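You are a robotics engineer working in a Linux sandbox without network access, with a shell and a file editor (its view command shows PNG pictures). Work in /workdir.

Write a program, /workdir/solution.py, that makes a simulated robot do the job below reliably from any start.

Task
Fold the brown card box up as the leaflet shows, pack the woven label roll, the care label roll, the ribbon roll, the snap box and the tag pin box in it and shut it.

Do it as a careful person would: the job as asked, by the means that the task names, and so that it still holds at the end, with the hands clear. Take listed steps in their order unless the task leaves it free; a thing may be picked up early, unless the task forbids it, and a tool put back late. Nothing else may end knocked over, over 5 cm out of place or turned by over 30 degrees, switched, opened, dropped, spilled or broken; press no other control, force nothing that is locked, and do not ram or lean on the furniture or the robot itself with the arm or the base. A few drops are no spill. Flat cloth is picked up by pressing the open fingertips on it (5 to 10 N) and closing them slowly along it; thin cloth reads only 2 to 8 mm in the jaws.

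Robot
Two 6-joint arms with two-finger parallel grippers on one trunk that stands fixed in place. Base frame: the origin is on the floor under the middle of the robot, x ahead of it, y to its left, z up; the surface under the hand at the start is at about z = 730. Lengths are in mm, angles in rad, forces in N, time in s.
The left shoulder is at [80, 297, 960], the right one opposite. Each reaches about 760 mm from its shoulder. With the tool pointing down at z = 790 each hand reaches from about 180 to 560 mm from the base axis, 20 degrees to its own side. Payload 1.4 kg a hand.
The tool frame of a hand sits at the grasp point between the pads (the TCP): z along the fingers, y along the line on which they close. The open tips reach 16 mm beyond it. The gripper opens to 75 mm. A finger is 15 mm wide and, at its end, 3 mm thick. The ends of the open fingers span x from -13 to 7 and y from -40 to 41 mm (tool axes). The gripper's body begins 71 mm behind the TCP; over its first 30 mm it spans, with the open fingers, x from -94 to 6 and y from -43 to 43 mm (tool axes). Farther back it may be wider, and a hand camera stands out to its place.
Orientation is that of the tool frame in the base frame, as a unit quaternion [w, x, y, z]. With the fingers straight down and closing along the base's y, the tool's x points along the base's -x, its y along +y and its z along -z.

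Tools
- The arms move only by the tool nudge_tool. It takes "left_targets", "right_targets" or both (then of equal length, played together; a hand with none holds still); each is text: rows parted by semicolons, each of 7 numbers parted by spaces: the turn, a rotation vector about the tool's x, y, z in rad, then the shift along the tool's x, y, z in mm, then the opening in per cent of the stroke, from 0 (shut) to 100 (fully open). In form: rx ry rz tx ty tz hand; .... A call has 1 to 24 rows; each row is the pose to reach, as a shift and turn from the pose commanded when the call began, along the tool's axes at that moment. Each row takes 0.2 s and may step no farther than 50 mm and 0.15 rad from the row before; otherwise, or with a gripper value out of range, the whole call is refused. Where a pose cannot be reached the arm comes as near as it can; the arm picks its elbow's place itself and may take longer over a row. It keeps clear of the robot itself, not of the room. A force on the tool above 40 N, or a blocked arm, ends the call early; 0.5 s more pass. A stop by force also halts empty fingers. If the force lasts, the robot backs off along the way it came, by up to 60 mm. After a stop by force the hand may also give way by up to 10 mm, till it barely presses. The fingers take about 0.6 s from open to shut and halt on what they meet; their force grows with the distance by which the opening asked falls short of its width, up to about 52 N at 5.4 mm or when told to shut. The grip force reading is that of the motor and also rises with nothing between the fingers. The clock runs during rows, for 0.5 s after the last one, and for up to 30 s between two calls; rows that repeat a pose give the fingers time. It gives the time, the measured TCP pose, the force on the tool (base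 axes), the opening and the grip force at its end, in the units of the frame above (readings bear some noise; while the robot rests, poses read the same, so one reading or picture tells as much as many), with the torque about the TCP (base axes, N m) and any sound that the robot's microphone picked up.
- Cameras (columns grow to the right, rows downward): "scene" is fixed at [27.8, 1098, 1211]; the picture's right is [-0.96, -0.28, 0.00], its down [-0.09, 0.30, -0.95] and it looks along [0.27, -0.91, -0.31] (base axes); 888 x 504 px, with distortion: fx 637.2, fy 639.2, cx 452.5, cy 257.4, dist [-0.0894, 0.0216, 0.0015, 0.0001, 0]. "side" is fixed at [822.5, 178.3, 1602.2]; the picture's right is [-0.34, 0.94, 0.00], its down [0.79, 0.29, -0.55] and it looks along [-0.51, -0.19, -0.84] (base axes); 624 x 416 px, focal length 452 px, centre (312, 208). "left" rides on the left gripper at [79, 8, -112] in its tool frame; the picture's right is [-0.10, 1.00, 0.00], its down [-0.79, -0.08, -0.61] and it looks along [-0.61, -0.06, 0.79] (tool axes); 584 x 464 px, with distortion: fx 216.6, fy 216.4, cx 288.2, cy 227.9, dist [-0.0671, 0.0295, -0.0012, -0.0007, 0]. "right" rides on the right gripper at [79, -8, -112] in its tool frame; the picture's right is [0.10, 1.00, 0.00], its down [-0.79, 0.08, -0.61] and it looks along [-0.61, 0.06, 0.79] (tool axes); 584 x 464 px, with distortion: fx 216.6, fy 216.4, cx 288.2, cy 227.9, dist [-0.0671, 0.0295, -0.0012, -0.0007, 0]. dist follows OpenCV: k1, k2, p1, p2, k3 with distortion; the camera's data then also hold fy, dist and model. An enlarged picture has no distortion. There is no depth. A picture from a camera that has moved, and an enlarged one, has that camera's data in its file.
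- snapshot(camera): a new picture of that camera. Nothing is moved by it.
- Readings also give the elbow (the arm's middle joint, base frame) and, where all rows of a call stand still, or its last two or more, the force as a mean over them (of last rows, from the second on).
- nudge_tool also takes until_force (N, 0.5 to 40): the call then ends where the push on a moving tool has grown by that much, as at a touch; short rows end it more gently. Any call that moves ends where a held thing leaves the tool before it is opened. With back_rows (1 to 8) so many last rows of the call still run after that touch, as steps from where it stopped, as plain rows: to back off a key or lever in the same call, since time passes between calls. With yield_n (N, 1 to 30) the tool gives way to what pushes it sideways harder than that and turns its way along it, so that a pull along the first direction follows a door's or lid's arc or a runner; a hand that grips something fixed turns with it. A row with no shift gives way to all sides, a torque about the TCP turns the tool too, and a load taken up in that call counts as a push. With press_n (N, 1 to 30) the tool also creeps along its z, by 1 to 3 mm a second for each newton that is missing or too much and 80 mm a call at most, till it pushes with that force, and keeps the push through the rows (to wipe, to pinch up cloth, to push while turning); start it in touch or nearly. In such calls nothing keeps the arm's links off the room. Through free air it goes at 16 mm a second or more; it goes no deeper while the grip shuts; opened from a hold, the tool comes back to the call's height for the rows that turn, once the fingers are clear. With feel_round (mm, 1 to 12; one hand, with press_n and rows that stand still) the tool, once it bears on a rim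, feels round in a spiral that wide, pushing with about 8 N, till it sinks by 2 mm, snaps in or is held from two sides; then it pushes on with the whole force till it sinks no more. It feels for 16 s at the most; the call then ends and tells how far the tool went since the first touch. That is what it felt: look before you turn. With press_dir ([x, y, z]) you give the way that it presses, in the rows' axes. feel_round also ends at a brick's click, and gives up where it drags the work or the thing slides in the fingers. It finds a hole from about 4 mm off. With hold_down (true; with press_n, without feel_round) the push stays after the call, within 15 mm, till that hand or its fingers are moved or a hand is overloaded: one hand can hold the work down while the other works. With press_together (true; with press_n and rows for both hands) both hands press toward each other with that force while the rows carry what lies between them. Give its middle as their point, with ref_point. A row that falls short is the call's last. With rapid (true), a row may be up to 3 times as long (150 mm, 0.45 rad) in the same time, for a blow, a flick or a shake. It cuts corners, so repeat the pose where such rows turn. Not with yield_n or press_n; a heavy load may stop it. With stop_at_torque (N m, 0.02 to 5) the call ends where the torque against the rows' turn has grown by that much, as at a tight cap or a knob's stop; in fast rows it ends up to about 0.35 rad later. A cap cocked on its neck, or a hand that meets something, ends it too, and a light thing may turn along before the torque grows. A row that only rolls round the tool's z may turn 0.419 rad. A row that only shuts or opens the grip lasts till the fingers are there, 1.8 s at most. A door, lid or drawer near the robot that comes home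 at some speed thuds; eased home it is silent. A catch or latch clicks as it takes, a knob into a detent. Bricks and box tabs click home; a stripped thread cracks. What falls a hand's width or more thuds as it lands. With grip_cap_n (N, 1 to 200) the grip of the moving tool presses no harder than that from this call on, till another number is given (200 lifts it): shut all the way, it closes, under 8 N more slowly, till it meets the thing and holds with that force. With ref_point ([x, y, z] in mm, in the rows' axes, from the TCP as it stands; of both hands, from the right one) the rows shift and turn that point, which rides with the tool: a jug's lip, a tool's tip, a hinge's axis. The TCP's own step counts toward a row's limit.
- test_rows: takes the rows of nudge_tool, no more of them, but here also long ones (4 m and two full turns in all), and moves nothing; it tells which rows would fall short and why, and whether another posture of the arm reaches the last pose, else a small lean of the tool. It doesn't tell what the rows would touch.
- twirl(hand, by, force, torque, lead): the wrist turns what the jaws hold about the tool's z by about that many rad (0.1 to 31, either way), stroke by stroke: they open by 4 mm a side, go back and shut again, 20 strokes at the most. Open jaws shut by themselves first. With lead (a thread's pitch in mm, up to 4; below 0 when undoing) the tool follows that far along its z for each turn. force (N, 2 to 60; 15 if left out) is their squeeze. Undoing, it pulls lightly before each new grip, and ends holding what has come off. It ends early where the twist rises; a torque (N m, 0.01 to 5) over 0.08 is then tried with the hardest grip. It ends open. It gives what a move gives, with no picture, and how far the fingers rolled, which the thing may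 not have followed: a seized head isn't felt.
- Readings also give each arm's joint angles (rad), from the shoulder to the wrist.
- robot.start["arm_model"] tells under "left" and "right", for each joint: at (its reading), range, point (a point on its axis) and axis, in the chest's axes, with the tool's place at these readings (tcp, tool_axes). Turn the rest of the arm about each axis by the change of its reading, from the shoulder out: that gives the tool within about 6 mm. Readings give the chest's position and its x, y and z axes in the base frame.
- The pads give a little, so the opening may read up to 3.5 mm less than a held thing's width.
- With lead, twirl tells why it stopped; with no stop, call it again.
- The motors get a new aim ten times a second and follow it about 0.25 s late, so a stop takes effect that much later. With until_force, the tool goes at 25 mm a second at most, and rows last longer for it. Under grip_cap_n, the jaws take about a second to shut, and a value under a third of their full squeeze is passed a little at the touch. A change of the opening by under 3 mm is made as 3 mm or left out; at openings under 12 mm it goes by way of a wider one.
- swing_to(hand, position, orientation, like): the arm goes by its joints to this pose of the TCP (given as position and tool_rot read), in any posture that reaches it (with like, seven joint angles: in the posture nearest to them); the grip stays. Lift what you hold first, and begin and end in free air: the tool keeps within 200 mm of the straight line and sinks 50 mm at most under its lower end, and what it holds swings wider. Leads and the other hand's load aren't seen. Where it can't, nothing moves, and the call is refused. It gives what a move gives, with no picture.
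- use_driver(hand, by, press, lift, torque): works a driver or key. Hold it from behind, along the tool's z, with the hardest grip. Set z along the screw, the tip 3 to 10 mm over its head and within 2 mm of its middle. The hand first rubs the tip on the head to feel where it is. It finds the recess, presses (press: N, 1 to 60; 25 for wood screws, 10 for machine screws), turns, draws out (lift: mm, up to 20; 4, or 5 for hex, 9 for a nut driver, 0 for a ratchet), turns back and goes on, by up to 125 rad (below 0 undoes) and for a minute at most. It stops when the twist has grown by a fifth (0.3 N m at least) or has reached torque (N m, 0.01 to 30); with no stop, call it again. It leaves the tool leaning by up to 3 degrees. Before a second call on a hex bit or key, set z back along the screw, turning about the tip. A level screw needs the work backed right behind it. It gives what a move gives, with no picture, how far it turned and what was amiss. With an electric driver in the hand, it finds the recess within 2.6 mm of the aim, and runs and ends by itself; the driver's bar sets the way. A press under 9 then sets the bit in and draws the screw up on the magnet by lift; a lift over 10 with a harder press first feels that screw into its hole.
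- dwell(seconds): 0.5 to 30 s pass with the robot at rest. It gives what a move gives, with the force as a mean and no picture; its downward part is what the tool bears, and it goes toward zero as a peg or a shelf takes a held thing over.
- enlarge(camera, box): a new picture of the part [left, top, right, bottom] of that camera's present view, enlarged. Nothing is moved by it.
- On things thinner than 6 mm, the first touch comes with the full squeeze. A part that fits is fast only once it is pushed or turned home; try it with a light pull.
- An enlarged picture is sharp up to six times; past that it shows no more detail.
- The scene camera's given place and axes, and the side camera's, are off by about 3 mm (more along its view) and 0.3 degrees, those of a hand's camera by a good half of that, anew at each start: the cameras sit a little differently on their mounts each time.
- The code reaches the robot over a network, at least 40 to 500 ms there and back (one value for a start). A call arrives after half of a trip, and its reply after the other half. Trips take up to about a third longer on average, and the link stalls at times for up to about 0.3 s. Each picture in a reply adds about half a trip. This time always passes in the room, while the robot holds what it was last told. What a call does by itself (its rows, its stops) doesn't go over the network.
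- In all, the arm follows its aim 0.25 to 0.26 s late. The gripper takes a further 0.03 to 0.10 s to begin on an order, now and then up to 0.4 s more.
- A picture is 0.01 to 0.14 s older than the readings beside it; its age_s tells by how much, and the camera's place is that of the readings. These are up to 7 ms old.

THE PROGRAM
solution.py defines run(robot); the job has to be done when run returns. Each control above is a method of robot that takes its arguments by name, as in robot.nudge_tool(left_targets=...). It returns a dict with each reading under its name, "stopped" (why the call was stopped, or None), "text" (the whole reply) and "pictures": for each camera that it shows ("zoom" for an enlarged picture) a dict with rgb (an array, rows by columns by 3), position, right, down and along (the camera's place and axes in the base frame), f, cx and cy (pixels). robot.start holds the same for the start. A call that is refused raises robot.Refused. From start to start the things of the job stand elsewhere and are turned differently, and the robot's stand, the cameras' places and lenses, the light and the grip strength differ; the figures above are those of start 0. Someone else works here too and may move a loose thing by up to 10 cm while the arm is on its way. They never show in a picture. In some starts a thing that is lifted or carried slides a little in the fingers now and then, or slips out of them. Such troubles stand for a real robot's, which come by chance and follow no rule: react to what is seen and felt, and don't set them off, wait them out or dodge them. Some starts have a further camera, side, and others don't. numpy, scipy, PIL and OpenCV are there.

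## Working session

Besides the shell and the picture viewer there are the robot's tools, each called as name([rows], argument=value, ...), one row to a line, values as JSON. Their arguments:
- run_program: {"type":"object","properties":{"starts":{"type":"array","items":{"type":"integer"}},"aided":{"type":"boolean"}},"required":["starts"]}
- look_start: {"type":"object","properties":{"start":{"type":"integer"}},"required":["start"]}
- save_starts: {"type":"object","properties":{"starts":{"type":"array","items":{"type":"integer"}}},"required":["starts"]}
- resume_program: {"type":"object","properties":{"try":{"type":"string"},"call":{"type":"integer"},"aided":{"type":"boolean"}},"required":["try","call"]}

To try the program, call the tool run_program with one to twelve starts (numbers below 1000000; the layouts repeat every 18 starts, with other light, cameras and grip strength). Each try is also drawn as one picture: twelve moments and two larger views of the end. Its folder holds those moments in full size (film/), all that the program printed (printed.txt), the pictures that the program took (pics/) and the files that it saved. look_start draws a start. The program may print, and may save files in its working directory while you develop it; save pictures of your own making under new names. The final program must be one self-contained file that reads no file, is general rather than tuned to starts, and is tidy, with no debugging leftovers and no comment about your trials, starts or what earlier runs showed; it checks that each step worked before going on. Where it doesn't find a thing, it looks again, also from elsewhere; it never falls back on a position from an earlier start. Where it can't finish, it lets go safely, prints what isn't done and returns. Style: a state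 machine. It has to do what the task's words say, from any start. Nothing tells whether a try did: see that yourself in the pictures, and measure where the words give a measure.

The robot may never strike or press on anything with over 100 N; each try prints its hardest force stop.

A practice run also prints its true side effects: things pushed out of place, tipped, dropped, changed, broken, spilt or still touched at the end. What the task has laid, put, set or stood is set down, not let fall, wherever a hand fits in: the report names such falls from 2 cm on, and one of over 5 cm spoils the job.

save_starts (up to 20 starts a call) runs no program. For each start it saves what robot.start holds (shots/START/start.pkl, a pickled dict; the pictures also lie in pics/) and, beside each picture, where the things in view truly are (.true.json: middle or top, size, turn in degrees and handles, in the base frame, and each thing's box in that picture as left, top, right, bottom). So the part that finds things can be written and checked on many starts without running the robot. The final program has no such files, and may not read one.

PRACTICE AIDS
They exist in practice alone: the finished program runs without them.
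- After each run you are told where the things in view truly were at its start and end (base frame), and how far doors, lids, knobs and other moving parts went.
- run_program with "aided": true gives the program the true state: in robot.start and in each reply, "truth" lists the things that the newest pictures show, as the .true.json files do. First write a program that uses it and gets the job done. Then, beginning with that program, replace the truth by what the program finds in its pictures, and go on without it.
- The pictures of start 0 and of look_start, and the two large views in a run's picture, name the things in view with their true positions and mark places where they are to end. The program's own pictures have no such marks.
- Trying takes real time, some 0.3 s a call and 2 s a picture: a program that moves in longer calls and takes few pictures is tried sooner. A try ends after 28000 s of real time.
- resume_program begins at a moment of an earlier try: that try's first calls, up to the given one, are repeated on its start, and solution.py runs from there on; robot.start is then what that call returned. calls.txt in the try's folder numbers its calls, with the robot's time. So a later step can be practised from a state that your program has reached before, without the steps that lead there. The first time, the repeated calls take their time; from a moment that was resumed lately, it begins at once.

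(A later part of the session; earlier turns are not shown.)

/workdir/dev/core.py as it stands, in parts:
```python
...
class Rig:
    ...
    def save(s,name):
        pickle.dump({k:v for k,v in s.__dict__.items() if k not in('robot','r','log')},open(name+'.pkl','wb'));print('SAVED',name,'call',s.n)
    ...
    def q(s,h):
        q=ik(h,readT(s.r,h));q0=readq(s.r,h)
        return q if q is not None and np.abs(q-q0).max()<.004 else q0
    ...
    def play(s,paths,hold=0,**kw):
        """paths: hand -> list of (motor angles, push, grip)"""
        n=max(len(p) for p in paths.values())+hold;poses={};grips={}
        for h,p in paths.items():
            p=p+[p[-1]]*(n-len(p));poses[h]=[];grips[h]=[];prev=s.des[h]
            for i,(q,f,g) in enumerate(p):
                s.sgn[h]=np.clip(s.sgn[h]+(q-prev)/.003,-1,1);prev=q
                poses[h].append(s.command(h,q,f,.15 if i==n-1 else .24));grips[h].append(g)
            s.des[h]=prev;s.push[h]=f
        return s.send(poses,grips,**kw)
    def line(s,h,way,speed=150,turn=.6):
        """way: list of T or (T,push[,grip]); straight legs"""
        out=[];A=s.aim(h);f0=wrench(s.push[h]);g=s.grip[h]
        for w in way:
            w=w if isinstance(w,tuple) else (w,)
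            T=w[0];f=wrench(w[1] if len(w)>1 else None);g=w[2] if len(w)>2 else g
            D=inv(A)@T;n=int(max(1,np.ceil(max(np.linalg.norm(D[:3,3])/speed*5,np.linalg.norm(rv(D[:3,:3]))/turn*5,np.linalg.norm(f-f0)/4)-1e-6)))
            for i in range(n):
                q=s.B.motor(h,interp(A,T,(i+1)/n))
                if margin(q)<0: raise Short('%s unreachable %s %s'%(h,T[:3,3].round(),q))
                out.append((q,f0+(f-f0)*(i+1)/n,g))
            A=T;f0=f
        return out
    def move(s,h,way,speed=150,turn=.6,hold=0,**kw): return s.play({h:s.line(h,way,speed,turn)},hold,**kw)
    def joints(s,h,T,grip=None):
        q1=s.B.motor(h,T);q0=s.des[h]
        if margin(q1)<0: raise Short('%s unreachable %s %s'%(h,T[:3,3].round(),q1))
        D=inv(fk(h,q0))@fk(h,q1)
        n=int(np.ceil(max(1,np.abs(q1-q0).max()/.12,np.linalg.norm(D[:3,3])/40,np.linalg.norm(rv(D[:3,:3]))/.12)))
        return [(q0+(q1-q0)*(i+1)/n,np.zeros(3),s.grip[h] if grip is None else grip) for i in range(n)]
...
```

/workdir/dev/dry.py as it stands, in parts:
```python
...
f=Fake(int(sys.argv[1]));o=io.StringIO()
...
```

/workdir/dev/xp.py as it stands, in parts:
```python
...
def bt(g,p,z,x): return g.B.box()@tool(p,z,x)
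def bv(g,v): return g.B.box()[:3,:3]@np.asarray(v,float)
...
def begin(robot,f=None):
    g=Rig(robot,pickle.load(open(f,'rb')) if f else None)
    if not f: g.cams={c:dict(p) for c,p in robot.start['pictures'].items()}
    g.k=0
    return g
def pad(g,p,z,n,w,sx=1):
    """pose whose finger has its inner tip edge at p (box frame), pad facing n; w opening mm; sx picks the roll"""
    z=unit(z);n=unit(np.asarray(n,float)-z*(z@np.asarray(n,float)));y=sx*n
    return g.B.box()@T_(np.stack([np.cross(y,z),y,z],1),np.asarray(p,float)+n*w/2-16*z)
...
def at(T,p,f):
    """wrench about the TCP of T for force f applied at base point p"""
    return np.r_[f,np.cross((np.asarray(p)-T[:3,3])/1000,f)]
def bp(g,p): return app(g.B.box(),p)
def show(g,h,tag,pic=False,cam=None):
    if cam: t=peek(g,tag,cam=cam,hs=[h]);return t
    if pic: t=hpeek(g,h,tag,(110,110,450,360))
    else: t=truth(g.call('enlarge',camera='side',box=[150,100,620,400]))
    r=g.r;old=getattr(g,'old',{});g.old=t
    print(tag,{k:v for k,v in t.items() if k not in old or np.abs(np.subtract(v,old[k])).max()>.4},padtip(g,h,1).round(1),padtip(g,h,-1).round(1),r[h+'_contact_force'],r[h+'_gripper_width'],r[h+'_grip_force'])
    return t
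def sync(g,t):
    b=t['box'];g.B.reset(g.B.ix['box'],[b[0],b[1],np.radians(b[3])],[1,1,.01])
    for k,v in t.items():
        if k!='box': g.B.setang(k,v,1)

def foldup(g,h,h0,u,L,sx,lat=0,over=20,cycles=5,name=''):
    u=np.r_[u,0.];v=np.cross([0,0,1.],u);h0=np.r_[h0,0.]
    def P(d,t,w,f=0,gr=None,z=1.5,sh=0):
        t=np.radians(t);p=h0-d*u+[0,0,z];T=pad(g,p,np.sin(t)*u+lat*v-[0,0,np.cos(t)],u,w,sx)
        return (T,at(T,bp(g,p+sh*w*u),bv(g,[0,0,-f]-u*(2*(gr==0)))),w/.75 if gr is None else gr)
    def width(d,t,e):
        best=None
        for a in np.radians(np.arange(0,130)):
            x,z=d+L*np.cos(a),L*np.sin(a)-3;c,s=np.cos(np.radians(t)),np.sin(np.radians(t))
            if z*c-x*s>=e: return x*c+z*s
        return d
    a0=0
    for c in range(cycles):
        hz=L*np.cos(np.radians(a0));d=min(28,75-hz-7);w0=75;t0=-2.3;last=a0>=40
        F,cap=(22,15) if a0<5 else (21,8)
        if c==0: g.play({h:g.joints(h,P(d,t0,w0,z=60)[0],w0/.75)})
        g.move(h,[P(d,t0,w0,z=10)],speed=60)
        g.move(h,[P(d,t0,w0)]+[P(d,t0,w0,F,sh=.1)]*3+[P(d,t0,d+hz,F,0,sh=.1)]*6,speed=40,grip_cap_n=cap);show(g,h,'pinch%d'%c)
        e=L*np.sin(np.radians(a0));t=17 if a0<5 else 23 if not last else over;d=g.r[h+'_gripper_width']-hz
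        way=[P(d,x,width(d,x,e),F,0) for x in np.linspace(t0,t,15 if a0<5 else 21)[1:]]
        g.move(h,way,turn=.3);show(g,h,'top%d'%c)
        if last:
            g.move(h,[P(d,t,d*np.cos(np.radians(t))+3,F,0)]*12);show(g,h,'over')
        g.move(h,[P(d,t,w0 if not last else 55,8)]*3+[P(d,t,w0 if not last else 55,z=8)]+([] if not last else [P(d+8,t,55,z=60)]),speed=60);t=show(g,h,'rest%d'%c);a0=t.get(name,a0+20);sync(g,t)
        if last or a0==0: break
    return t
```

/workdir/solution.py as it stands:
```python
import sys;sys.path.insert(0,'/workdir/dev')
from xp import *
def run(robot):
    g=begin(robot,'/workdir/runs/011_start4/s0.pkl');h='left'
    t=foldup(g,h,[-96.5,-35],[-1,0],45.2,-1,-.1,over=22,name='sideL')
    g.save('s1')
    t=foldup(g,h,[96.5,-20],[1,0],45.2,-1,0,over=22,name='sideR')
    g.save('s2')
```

resume_program(try="011_start4", call=15, aided=true)

```text
start 4: the program crashed; ended at 78 s after 25 calls; force stops 0; side effects: trims box is still touched; trims box left side is still touched; picture: runs/024_start4/film.png
truly, at the start (base frame, mm): brown card box middle [379.0, 28.0, 731.0], turned 177.0 degrees; woven label roll middle [491.0, -284.0, 739.0], turned 12.0 degrees; brown card box inside top [379.0, 26.0, 733.0], turned 177.0 degrees; care label roll middle [602.0, -163.0, 740.0], turned -83.0 degrees; ribbon roll middle [576.0, 24.0, 738.0], turned -171.0 degrees; snap box middle [693.0, 242.0, 740.0], turned 122.0 degrees; tag pin box middle [600.0, 123.0, 740.0], turned -125.0 degrees; brown card box wall top middle [384.0, 143.0, 731.0], turned to -0.0 degrees (shut 90.0, open 0.0); brown card box inner wall middle [386.0, 168.0, 731.0], turned to 0.0 degrees (shut 90.0, open 0.0); brown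 card box front wall middle [383.0, 117.0, 731.0], turned to -0.0 degrees (shut 90.0, open 0.0); brown card box right front ear middle [264.0, 125.0, 731.0], turned to -0.0 degrees (shut 90.0, open 0.0); brown card box left front ear middle [502.0, 114.0, 731.0], turned to -0.0 degrees (shut 90.0, open 0.0); brown card box right side middle [260.0, 33.0, 731.0], turned to 0.0 degrees (shut 90.0, open 0.0); brown card box left side middle [498.0, 22.0, 731.0], turned to 0.0 degrees (shut 90.0, open 0.0); brown card box back wall middle [375.0, -62.0, 731.0], turned to -0.0 degrees (shut 90.0, open 0.0); brown card box right back ear middle [256.0, -56.0, 731.0], turned to 0.0 degrees (shut 90.0, open 0.0)
truly, at the end (base frame, mm): brown card box middle [360.0, 26.0, 731.0], turned -177.0 degrees; woven label roll middle [491.0, -284.0, 739.0], turned 12.0 degrees; brown card box inside top [360.0, 25.0, 733.0], turned -177.0 degrees; care label roll middle [602.0, -163.0, 740.0], turned -83.0 degrees; ribbon roll middle [576.0, 24.0, 738.0], turned -171.0 degrees; snap box middle [693.0, 242.0, 740.0], turned 122.0 degrees; tag pin box middle [600.0, 123.0, 740.0], turned -125.0 degrees; brown card box left side middle [477.0, 32.0, 740.0], turned to 21.6 degrees (shut 90.0, open 0.0); brown card box left front ear middle [473.0, 124.0, 740.0], turned to 0.1 degrees (shut 90.0, open 0.0); brown card box front wall middle [356.0, 116.0, 732.0], turned to 0.5 degrees (shut 90.0, open 0.0); brown card box left back ear middle [481.0, -57.0, 740.0], turned to 0.0 degrees (shut 90.0, open 0.0); brown card box wall top middle [355.0, 142.0, 732.0], turned to -0.0 degrees (shut 90.0, open 0.0); brown card box inner wall middle [353.0, 167.0, 732.0], turned to -0.0 degrees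 (shut 90.0, open 0.0); brown card box back wall middle [364.0, -63.0, 732.0], turned to 0.0 degrees (shut 90.0, open 0.0); brown card box left lid wing middle [477.0, -144.0, 732.0], turned to 0.1 degrees (shut 90.0, open 0.0); brown card box lid flap middle [372.0, -226.0, 732.0], turned to -0.0 degrees (shut 90.0, open 0.0)
truly, parts that move: brown card box wall top turns from 90 (shut) to 0 (open) degrees: -0 at the start, -0 to -0 on the way, -0 at the end; brown card box inner wall turns from 90 (shut) to 0 (open) degrees: 0 at the start, 0 to 0 on the way, -0 at the end; brown card box front wall turns from 90 (shut) to 0 (open) degrees: -0 at the start, -0 to 0.6 on the way, 0.5 at the end; brown card box right front ear turns from 90 (shut) to 0 (open) degrees: -0 at the start, -0 to -0 on the way, -0 at the end; brown card box left front ear turns from 90 (shut) to 0 (open) degrees: -0 at the start, -0 to 0.1 on the way, 0.1 at the end; brown card box right side turns from 90 (shut) to 0 (open) degrees: 0 at the start, 0 to 0 on the way, 0 at the end; brown card box left side turns from 90 (shut) to 0 (open) degrees: 0 at the start, 0 to 36.3 on the way, 21.6 at the end; brown card box back wall turns from 90 (shut) to 0 (open) degrees: -0 at the start, -0 to -0 on the way, 0 at the end
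pinch0 {'box': [380.0, 28.0, 731.0, 177.0, 0], 'sideL': -0.0, 'earFL': 0.1, 'front': 0.0, 'earBL': 0.0, 'top': -0.0, 'inner': -0.0, 'back': 0.0, 'wingL': 0.0, 'flap': -0.0} [-139.4  -37.3   -3.5] [-72.  -37.5  -0.3] [2.1, 0.8, 21.2] 67.5 11.7
top0 {'box': [379.0, 27.0, 731.0, 178.0, 0], 'sideL': 8.9} [-131.1  -38.6   16.9] [-70.6 -38.6  -0.7] [2.7, 0.5, 17.0] 63.0 7.2
rest0 {'box': [379.0, 28.0, 731.0, 178.0, 0]} [-148.4  -41.2   28.9] [-76.8 -38.7   6.7] [-1.1, -0.6, -1.6] 75.0 0.0
pinch1 {'sideL': 9.7} [-137.2  -34.    -2.7] [-74.2 -34.6  -0.3] [4.2, -1.2, 19.8] 63.0 8.9
top1 {'box': [373.0, 28.0, 731.0, 179.0, 0], 'sideL': 30.7} [-126.5  -36.6   20.5] [-79.9 -35.6   1.2] [3.2, -0.8, 9.8] 50.4 4.8
rest1 {'box': [371.0, 28.0, 731.0, 180.0, 0], 'sideL': 16.9} [-150.6  -41.7   38.7] [-82.1 -38.5   9.2] [-0.4, -0.1, -2.6] 74.7 0.0
pinch2 {} [-135.4  -34.5   -3.3] [-70.3 -35.3  -0.3] [3.5, -1.3, 20.7] 65.1 10.0
top2 {'box': [360.0, 27.0, 732.0, -178.0, 0], 'sideL': 32.9} [-119.4  -39.7   17.5] [-82.1 -38.4   1.7] [3.4, -0.2, 9.1] 40.5 7.7
rest2 {'box': [358.0, 26.0, 731.0, -177.0, 0], 'sideL': 21.6} [-145.3  -39.9   37.2] [-76.3 -36.5   7.9] [0.7, -0.1, -2.6] 75.0 0.1
pinch3 {'box': [360.0, 26.0, 731.0, -177.0, 0]} [-136.   -35.8   -3. ] [-67.7 -36.9   0.1] [3.5, 0.4, 21.1] 68.4 10.7
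Traceback (most recent call last):
  File "solution.py", line 5, in run
    t=foldup(g,h,[-96.5,-35],[-1,0],45.2,-1,-.1,over=22,name='sideL')
  File "/workdir/dev/xp.py", line 74, in foldup
    g.move(h,way,turn=.3);show(g,h,'top%d'%c)
    ~~~~~~^^^^^^^^^^^^^^^
  File "/workdir/dev/core.py", line 170, in move
    def move(s,h,way,speed=150,turn=.6,hold=0,**kw): return s.play({h:s.line(h,way,speed,turn)},hold,**kw)
                                                                      ~~~~~~^^^^^^^^^^^^^^^^^^
  File "/workdir/dev/core.py", line 166, in line
    if margin(q)<0: raise Short('%s unreachable %s %s'%(h,T[:3,3].round(),q))
                    ^^^^^^^^^^^^^^^^^^^^^^^^^^^^^^^^^^^^^^^^^^^^^^^^^^^^^^^^^
core.Short: left unreachable [453.  68. 755.] [0.4 0.7 1.8 0.4 1.6 2.1]
```

```bash
cd /workdir
python3 - <<'EOF'
s=open('dev/xp.py').read()
s=s[:s.index('def foldup')]+'''
def foldup(g,h,h0,u,L,sx,lat=0,over=20,cycles=7,name='',F=27,cap=14,tm=18,until=200):
    u=np.r_[u,0.];v=np.cross([0,0,1.],u);h0=np.r_[h0,0.]
    def P(d,t,w,f=0,gr=None,z=1.5,sh=0):
        t=np.radians(t);p=h0-d*u+[0,0,z];T=pad(g,p,np.sin(t)*u+lat*v-[0,0,np.cos(t)],u,w,sx)
        return (T,at(T,bp(g,p+sh*w*u),[0,0,-f]),w/.75 if gr is None else gr)
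    def width(d,t,e):
        for a in np.radians(np.arange(0,130)):
            x,z=d+L*np.cos(a),L*np.sin(a)-3;c,s=np.cos(np.radians(t)),np.sin(np.radians(t))
            if z*c-x*s>=e: return x*c+z*s
        return d
    a0=0;w0=75;t0=-2.3
    for c in range(cycles):
        hz=L*np.cos(np.radians(a0));d=min(28,75-hz-7);last=a0>=38
        if c==0: g.play({h:g.joints(h,P(d,t0,w0,z=60)[0],w0/.75)})
        g.move(h,[P(d,t0,w0,z=10)],speed=60)
        g.move(h,[P(d,t0,w0)]+[P(d,t0,w0,F,sh=.1)]*2+[P(d,t0,d+hz,F,0,sh=.1)]*5,speed=40,grip_cap_n=cap);show(g,h,'pinch%d'%c)
        e=L*np.sin(np.radians(a0));t=over if last else tm;d=g.r[h+'_gripper_width']-hz
        way=[P(d,x,width(d,x,e),F,0) for x in np.linspace(t0,t,9)[1:]];way+=way[-1:]*2
        if last: way+=[P(d,t,d*np.cos(np.radians(t))+3,F,0)]*7
        w=55 if last else 75;f=way[-1]
        g.move(h,way+[(f[0],f[1],w/.75),(f[0],f[1]/2,w/.75),P(d,t,w,5),P(d,t,w,z=8)],turn=.3,speed=60)
        if last: g.move(h,[P(d+10,t,55,z=60)])
        t=show(g,h,'rest%d'%c);a0=t.get(name,a0+20);sync(g,t)
        if last or a0<1 or a0>until: break
    return t
'''
open('dev/xp.py','w').write(s)
s=open('dev/core.py').read()
s=s.replace("np.linalg.norm(f-f0)/4)","np.linalg.norm(f-f0)/7)").replace(".15 if i==n-1 else .24",".17 if i==n-1 else .26")
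open('dev/core.py','w').write(s)
EOF
sed -i 's/-1,-.1,over/-1,-.15,over/' solution.py; python3 dev/dry.py 4
```

```text
dry ok
```

resume_program(try="011_start4", call=15, aided=true)

```text
start 4: the program crashed; ended at 111 s after 40 calls; force stops 1, the hardest at 40 N; side effects: trims box is still touched; picture: runs/025_start4/film.png
truly, at the start (base frame, mm): brown card box middle [379.0, 28.0, 731.0], turned 177.0 degrees; woven label roll middle [491.0, -284.0, 739.0], turned 12.0 degrees; brown card box inside top [379.0, 26.0, 733.0], turned 177.0 degrees; care label roll middle [602.0, -163.0, 740.0], turned -83.0 degrees; ribbon roll middle [576.0, 24.0, 738.0], turned -171.0 degrees; snap box middle [693.0, 242.0, 740.0], turned 122.0 degrees; tag pin box middle [600.0, 123.0, 740.0], turned -125.0 degrees; brown card box wall top middle [384.0, 143.0, 731.0], turned to -0.0 degrees (shut 90.0, open 0.0); brown card box inner wall middle [386.0, 168.0, 731.0], turned to 0.0 degrees (shut 90.0, open 0.0); brown card box front wall middle [383.0, 117.0, 731.0], turned to -0.0 degrees (shut 90.0, open 0.0); brown card box right front ear middle [264.0, 125.0, 731.0], turned to -0.0 degrees (shut 90.0, open 0.0); brown card box left front ear middle [502.0, 114.0, 731.0], turned to -0.0 degrees (shut 90.0, open 0.0); brown card box right side middle [260.0, 33.0, 731.0], turned to 0.0 degrees (shut 90.0, open 0.0); brown card box left side middle [498.0, 22.0, 731.0], turned to 0.0 degrees (shut 90.0, open 0.0); brown card box back wall middle [375.0, -62.0, 731.0], turned to -0.0 degrees (shut 90.0, open 0.0); brown card box right back ear middle [256.0, -56.0, 731.0], turned to 0.0 degrees (shut 90.0, open 0.0)
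truly, at the end (base frame, mm): brown card box middle [389.0, 28.0, 731.0], turned 178.0 degrees; woven label roll middle [491.0, -284.0, 739.0], turned 12.0 degrees; brown card box inside top [389.0, 26.0, 733.0], turned 178.0 degrees; care label roll middle [602.0, -163.0, 740.0], turned -83.0 degrees; ribbon roll middle [576.0, 24.0, 738.0], turned -171.0 degrees; snap box middle [693.0, 242.0, 740.0], turned 122.0 degrees; tag pin box middle [600.0, 123.0, 740.0], turned -125.0 degrees; brown card box right side middle [270.0, 33.0, 732.0], turned to 0.1 degrees (shut 90.0, open 0.0); brown card box right front ear middle [274.0, 125.0, 732.0], turned to 0.1 degrees (shut 90.0, open 0.0); brown card box right back ear middle [267.0, -56.0, 732.0], turned to 0.8 degrees (shut 90.0, open 0.0); brown card box front wall middle [393.0, 117.0, 732.0], turned to 0.0 degrees (shut 90.0, open 0.0); brown card box wall top middle [394.0, 143.0, 732.0], turned to -0.0 degrees (shut 90.0, open 0.0); brown card box back wall middle [386.0, -61.0, 731.0], turned to 0.0 degrees (shut 90.0, open 0.0); brown card box inner wall middle [395.0, 168.0, 732.0], turned to -0.0 degrees (shut 90.0, open 0.0); brown card box right lid wing middle [273.0, -143.0, 732.0], turned to -0.0 degrees (shut 90.0, open 0.0); brown card box lid middle [382.0, -145.0, 732.0], turned to 0.0 degrees (shut 90.0, open 0.0)
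truly, parts that move: brown card box wall top turns from 90 (shut) to 0 (open) degrees: -0 at the start, -0 to -0 on the way, -0 at the end; brown card box inner wall turns from 90 (shut) to 0 (open) degrees: 0 at the start, 0 to 0 on the way, -0 at the end; brown card box front wall turns from 90 (shut) to 0 (open) degrees: -0 at the start, -0 to 0.1 on the way, 0 at the end; brown card box right front ear turns from 90 (shut) to 0 (open) degrees: -0 at the start, -0 to 0.1 on the way, 0.1 at the end; brown card box left front ear turns from 90 (shut) to 0 (open) degrees: -0 at the start, -0 to -0 on the way, 0 at the end; brown card box right side turns from 90 (shut) to 0 (open) degrees: 0 at the start, 0 to 0.1 on the way, 0.1 at the end; brown card box left side turns from 90 (shut) to 0 (open) degrees: 0 at the start, 0 to 27 on the way, 27 at the end; brown card box back wall turns from 90 (shut) to 0 (open) degrees: -0 at the start, -0 to 0.1 on the way, 0 at the end
77.0, 0]} [-139.7  -35.2   -1.6] [-72.9 -35.9   1. ] [-1.5, 0.4, 21.4] 66.9 11.8
rest3 {'sideL': 20.3} [-145.4  -39.5   28.9] [-74.5 -35.9   5.6] [-0.1, -0.2, -1.8] 74.7 0.2
pinch4 {'box': [386.0, 28.0, 731.0, 177.0, 0]} [-138.   -35.5   -1.9] [-72.  -36.2   0.8] [0.6, 0.3, 19.8] 66.0 12.3
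rest4 {'sideL': 22.1} [-145.3  -40.5   28.4] [-74.3 -36.7   5.5] [-0.5, -0.5, -3.0] 74.7 0.1
pinch5 {'box': [389.0, 28.0, 731.0, 177.0, 0], 'sideL': 23.0} [-138.7  -35.9   -1.3] [-71.3 -37.2   1. ] [0.9, 0.1, 21.9] 67.5 12.9
rest5 {'box': [388.0, 28.0, 732.0, 178.0, 0], 'sideL': 24.1} [-143.7  -41.2   32.2] [-72.4 -37.5   9.1] [0.6, -0.9, -1.4] 75.0 0.0
pinch6 {'box': [391.0, 28.0, 731.0, 177.0, 0], 'sideL': 24.6} [-138.9  -36.4   -1.7] [-71.2 -37.8   0.7] [0.0, 2.3, 21.2] 67.8 12.7
rest6 {'box': [391.0, 28.0, 731.0, 178.0, 0], 'sideL': 27.0} [-143.6  -40.9   29. ] [-72.9 -37.4   6.1] [0.1, 0.3, -1.0] 74.4 0.2
SAVED s1 call 51
   ! 55 ['stopped in row 10 (left hand): the force on the tool passed its limit at 40 N (the readings are from after the stop); the commanded pose is now the measured one']
Traceback (most recent call last):
  File "solution.py", line 7, in run
    t=foldup(g,h,[96.5,-20],[1,0],45.2,-1,0,over=22,name='sideR')
  File "/workdir/dev/xp.py", line 70, in foldup
    g.move(h,[P(d,t0,w0)]+[P(d,t0,w0,F,sh=.1)]*2+[P(d,t0,d+hz,F,0,sh=.1)]*5,speed=40,grip_cap_n=cap);show(g,h,'pinch%d'%c)
    ~~~~~~^^^^^^^^^^^^^^^^^^^^^^^^^^^^^^^^^^^^^^^^^^^^^^^^^^^^^^^^^^^^^^^^^^^^^^^^^^^^^^^^^^^^^^^^^^
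  File "/workdir/dev/core.py", line 170, in move
    def move(s,h,way,speed=150,turn=.6,hold=0,**kw): return s.play({h:s.line(h,way,speed,turn)},hold,**kw)
                                                            ~~~~~~^^^^^^^^^^^^^^^^^^^^^^^^^^^^^^^^^^^^^^^^
  File "/workdir/dev/core.py", line 156, in play
    return s.send(poses,grips,**kw)
           ~~~~~~^^^^^^^^^^^^^^^^^^
  File "/workdir/dev/core.py", line 140, in send
    if r['stopped'] or any('out of reach' in k for k in r): raise Short(str(odd))
                                                            ^^^^^^^^^^^^^^^^^^^^^
core.Short: ['stopped in row 10 (left hand): the force on the tool passed its limit at 40 N (the readings are from after the stop); the commanded pose is now the measured one']
```

```bash
cd /workdir; head -9 runs/025_start4/printed.txt
```

```text
pinch0 {'box': [381.0, 28.0, 731.0, 177.0, 0], 'sideL': 0.1, 'earFL': 0.0, 'front': 0.0, 'earBL': 0.0, 'top': -0.0, 'inner': -0.0, 'back': 0.0, 'wingL': 0.0, 'flap': -0.0} [-142.6  -37.1   -1.9] [-74.3 -37.2   0.9] [-2.3, 1.8, 21.6] 68.4 9.5
rest0 {'box': [381.0, 27.0, 731.0, 177.0, 0], 'sideL': 9.5} [-148.   -42.    30.6] [-76.8 -38.1   7.4] [1.1, -1.7, -2.4] 75.0 0.0
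pinch1 {'box': [383.0, 28.0, 731.0, 177.0, 0]} [-141.4  -36.2   -1.6] [-74.2 -37.1   0.8] [2.2, -1.6, 20.9] 67.2 8.3
rest1 {'box': [383.0, 28.0, 732.0, 177.0, 0], 'sideL': 14.9} [-145.8  -41.4   28.3] [-74.4 -38.    5.5] [0.7, -1.3, -2.1] 75.0 0.1
pinch2 {'box': [383.0, 28.0, 731.0, 177.0, 0]} [-138.3  -34.9   -1.8] [-74.7 -35.5   0.6] [0.3, 1.0, 21.5] 63.6 13.8
rest2 {'sideL': 17.4} [-149.2  -38.5   32.7] [-78.1 -34.8   9.2] [0.2, -0.8, -2.4] 75.0 0.3
pinch3 {'box': [385.0, 28.0, 731.0, 177.0, 0]} [-139.7  -35.2   -1.6] [-72.9 -35.9   1. ] [-1.5, 0.4, 21.4] 66.9 11.8
rest3 {'sideL': 20.3} [-145.4  -39.5   28.9] [-74.5 -35.9   5.6] [-0.1, -0.2, -1.8] 74.7 0.2
pinch4 {'box': [386.0, 28.0, 731.0, 177.0, 0]} [-138.   -35.5   -1.9] [-72.  -36.2   0.8] [0.6, 0.3, 19.8] 66.0 12.3
```

```bash
cd /workdir
cat > solution.py <<'EOF'
import sys;sys.path.insert(0,'/workdir/dev')
from xp import *
def run(robot):
    g=begin(robot,'/workdir/runs/023_start4/c1.pkl');h='left';L=45.2
    H=lambda z,f=0:(bt(g,[35,45,z],[-.3,-.5,-1],[1,1,0]),bv(g,[-f,0,0])+[0,0,-22*(z<3)],0)
    def P(x,z,f=0,fz=0):
        p=[x,-35,z];T=pad(g,p,[.12,.2,-1],[1,0,0],75,1)
        return (T,at(T,bp(g,p),bv(g,[f,0,fz])),100)
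    g.move(h,[P(-152,40)],speed=60)
    g.play({'right':g.joints('right',H(40)[0],0)})
    g.move('right',[H(4),H(1.5)],speed=60)
    g.move(h,[P(-150,8),P(-150,0,0,-1)],speed=40,hold=1);show(g,h,'down')
    g.play({h:g.line(h,[P(-142,0,6)],speed=30),'right':g.line('right',[H(1.5,3)])},hold=1);show(g,h,'touch')
    for a0,a1 in ((10,20),(20,30),(30,45),(45,60),(60,75),(75,90),(90,105)):
        way=[]
        for a in np.radians(np.arange(a0+5,a1+1,5)):
            way.append(P(-96.5-L*np.cos(a)-1.5*np.sin(a),L*np.sin(min(a,1.2))-8,6,2*np.cos(a)))
        g.move(h,way,speed=30);show(g,h,'a%d'%a1);print('     ',ik(h,g.cmd[h])-g.q(h)>9 if 0 else ((ik(h,g.cmd[h])-g.q(h))*1000).round(),g.r['right_contact_force'])
    g.move(h,[P(-140,40)],speed=60);show(g,h,'rel')
    g.save('s1')
EOF
python3 dev/dry.py 4
```

```text
dry ok
```

resume_program(try="023_start4", call=23, aided=true)

```text
start 4: the program ran to its end; ended at 68 s after 23 calls; force stops 0; side effects: trims box is still touched; picture: runs/026_start4/film.png
truly, at the start (base frame, mm): brown card box middle [379.0, 28.0, 731.0], turned 177.0 degrees; woven label roll middle [491.0, -284.0, 739.0], turned 12.0 degrees; brown card box inside top [379.0, 26.0, 733.0], turned 177.0 degrees; care label roll middle [602.0, -163.0, 740.0], turned -83.0 degrees; ribbon roll middle [576.0, 24.0, 738.0], turned -171.0 degrees; snap box middle [693.0, 242.0, 740.0], turned 122.0 degrees; tag pin box middle [600.0, 123.0, 740.0], turned -125.0 degrees; brown card box wall top middle [384.0, 143.0, 731.0], turned to -0.0 degrees (shut 90.0, open 0.0); brown card box inner wall middle [386.0, 168.0, 731.0], turned to 0.0 degrees (shut 90.0, open 0.0); brown card box front wall middle [383.0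, 117.0, 731.0], turned to -0.0 degrees (shut 90.0, open 0.0); brown card box right front ear middle [264.0, 125.0, 731.0], turned to -0.0 degrees (shut 90.0, open 0.0); brown card box left front ear middle [502.0, 114.0, 731.0], turned to -0.0 degrees (shut 90.0, open 0.0); brown card box right side middle [260.0, 33.0, 731.0], turned to 0.0 degrees (shut 90.0, open 0.0); brown card box left side middle [498.0, 22.0, 731.0], turned to 0.0 degrees (shut 90.0, open 0.0); brown card box back wall middle [375.0, -62.0, 731.0], turned to -0.0 degrees (shut 90.0, open 0.0); brown card box right back ear middle [256.0, -56.0, 731.0], turned to 0.0 degrees (shut 90.0, open 0.0)
truly, at the end (base frame, mm): brown card box middle [379.0, 28.0, 731.0], turned 178.0 degrees; woven label roll middle [491.0, -284.0, 739.0], turned 12.0 degrees; brown card box inside top [379.0, 26.0, 733.0], turned 178.0 degrees; care label roll middle [602.0, -163.0, 740.0], turned -83.0 degrees; ribbon roll middle [576.0, 24.0, 738.0], turned -171.0 degrees; snap box middle [693.0, 242.0, 740.0], turned 122.0 degrees; tag pin box middle [600.0, 123.0, 740.0], turned -125.0 degrees; brown card box left side middle [483.0, 24.0, 753.0], turned to 69.6 degrees (shut 90.0, open 0.0); brown card box back wall middle [376.0, -61.0, 731.0], turned to 0.2 degrees (shut 90.0, open 0.0); brown card box left front ear middle [487.0, 116.0, 753.0], turned to -0.1 degrees (shut 90.0, open 0.0); brown card box right back ear middle [257.0, -56.0, 732.0], turned to 0.5 degrees (shut 90.0, open 0.0); brown card box right side middle [260.0, 33.0, 732.0], turned to 0.1 degrees (shut 90.0, open 0.0); brown card box lid middle [372.0, -145.0, 732.0], turned to -0.1 degrees (shut 90.0, open 0.0); brown card box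 front wall middle [382.0, 117.0, 732.0], turned to 0.1 degrees (shut 90.0, open 0.0); brown card box left back ear middle [480.0, -65.0, 752.0], turned to -0.2 degrees (shut 90.0, open 0.0); brown card box wall top middle [383.0, 143.0, 732.0], turned to -0.0 degrees (shut 90.0, open 0.0)
truly, parts that move: brown card box wall top turns from 90 (shut) to 0 (open) degrees: -0 at the start, -0 to -0 on the way, -0 at the end; brown card box inner wall turns from 90 (shut) to 0 (open) degrees: 0 at the start, 0 to 0 on the way, -0 at the end; brown card box front wall turns from 90 (shut) to 0 (open) degrees: -0 at the start, -0 to 0.1 on the way, 0.1 at the end; brown card box right front ear turns from 90 (shut) to 0 (open) degrees: -0 at the start, -0 to -0 on the way, -0 at the end; brown card box left front ear turns from 90 (shut) to 0 (open) degrees: -0 at the start, -0.1 to -0 on the way, -0.1 at the end; brown card box right side turns from 90 (shut) to 0 (open) degrees: 0 at the start, 0 to 0.1 on the way, 0.1 at the end; brown card box left side turns from 90 (shut) to 0 (open) degrees: 0 at the start, 0 to 134.1 on the way, 69.6 at the end; brown card box back wall turns from 90 (shut) to 0 (open) degrees: -0 at the start, -0 to 0.2 on the way, 0.2 at the end
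down {'box': [379.0, 28.0, 731.0, 178.0, 0], 'earBR': 0.5, 'sideR': 0.1, 'lid': -0.1} [-147.4  -37.2    1.4] [-73.6 -38.5  10.7] [-2.8, 2.2, 4.8] 74.4 0.0
touch {} [-137.8  -34.4    2.6] [-63.5 -36.   12.9] [9.1, -0.7, 0.0] 75.0 1.6
a20 {'sideL': 21.0} [-135.2  -34.4   12.1] [-60.9 -36.   22. ] [10.1, -1.0, -1.4] 75.0 1.6
      [ 28. -18.  24. 142. -48. -13.] [-2.8, -0.8, 24.5]
a30 {'sideL': 30.7} [-131.6  -34.9   19.2] [-57.3 -36.4  29.1] [11.8, -1.5, -1.9] 75.0 2.1
      [ 29. -15.  19. 144. -47. -12.] [-3.1, -1.2, 25.1]
a45 {'sideL': 40.4} [-127.6  -35.    25.6] [-53.2 -36.2  35.5] [10.2, -0.4, -1.7] 75.0 1.6
      [ 30. -28.  38. 105. -45. -14.] [-3.0, -1.1, 26.1]
a60 {'sideL': 57.8} [-118.8  -35.1   33.6] [-44.4 -36.6  43.5] [9.8, 0.2, -0.3] 75.0 1.6
      [ 31. -26.  44.  83. -43.  -9.] [-2.2, -0.5, 24.9]
a75 {'sideL': 81.6, 'inner': -0.0} [-101.   -33.9   37.4] [-26.9 -35.9  48.4] [7.8, 0.2, 0.7] 75.0 1.4
      [ 25. -11.  30.  74. -38.  -8.] [-2.7, -0.9, 25.1]
a90 {'sideL': 105.6} [-85.9 -33.5  35.9] [-11.9 -36.   47.6] [6.4, -0.4, 0.8] 75.0 1.9
      [ 24.  -8.  26.  72. -30.  -2.] [-3.0, -1.2, 24.1]
a105 {'sideL': 134.1, 'earBL': -0.2} [-71.1 -34.1  28.7] [  2.9 -36.4  41. ] [8.1, -0.8, 0.0] 75.0 2.2
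      [ 21. -15.  17.  86. -29.  -6.] [-2.9, -1.9, 24.9]
rel {'sideL': 69.6, 'lid': -0.1} [-143.5  -33.1   44.2] [-69.3 -34.8  52.1] [-5.0, 1.5, 1.1] 74.7 0.2
SAVED s1 call 46
```

```bash
cd /workdir; ls; wc -l dev/*.py
```

```text
dev
mont.py
pics
runs
shots
solution.py
start0
v
  197 dev/core.py
   44 dev/dry.py
   25 dev/fric_fit.py
   44 dev/kin.py
   40 dev/selfcoll_fit.py
  157 dev/vis.py
   79 dev/xp.py
  586 total
```

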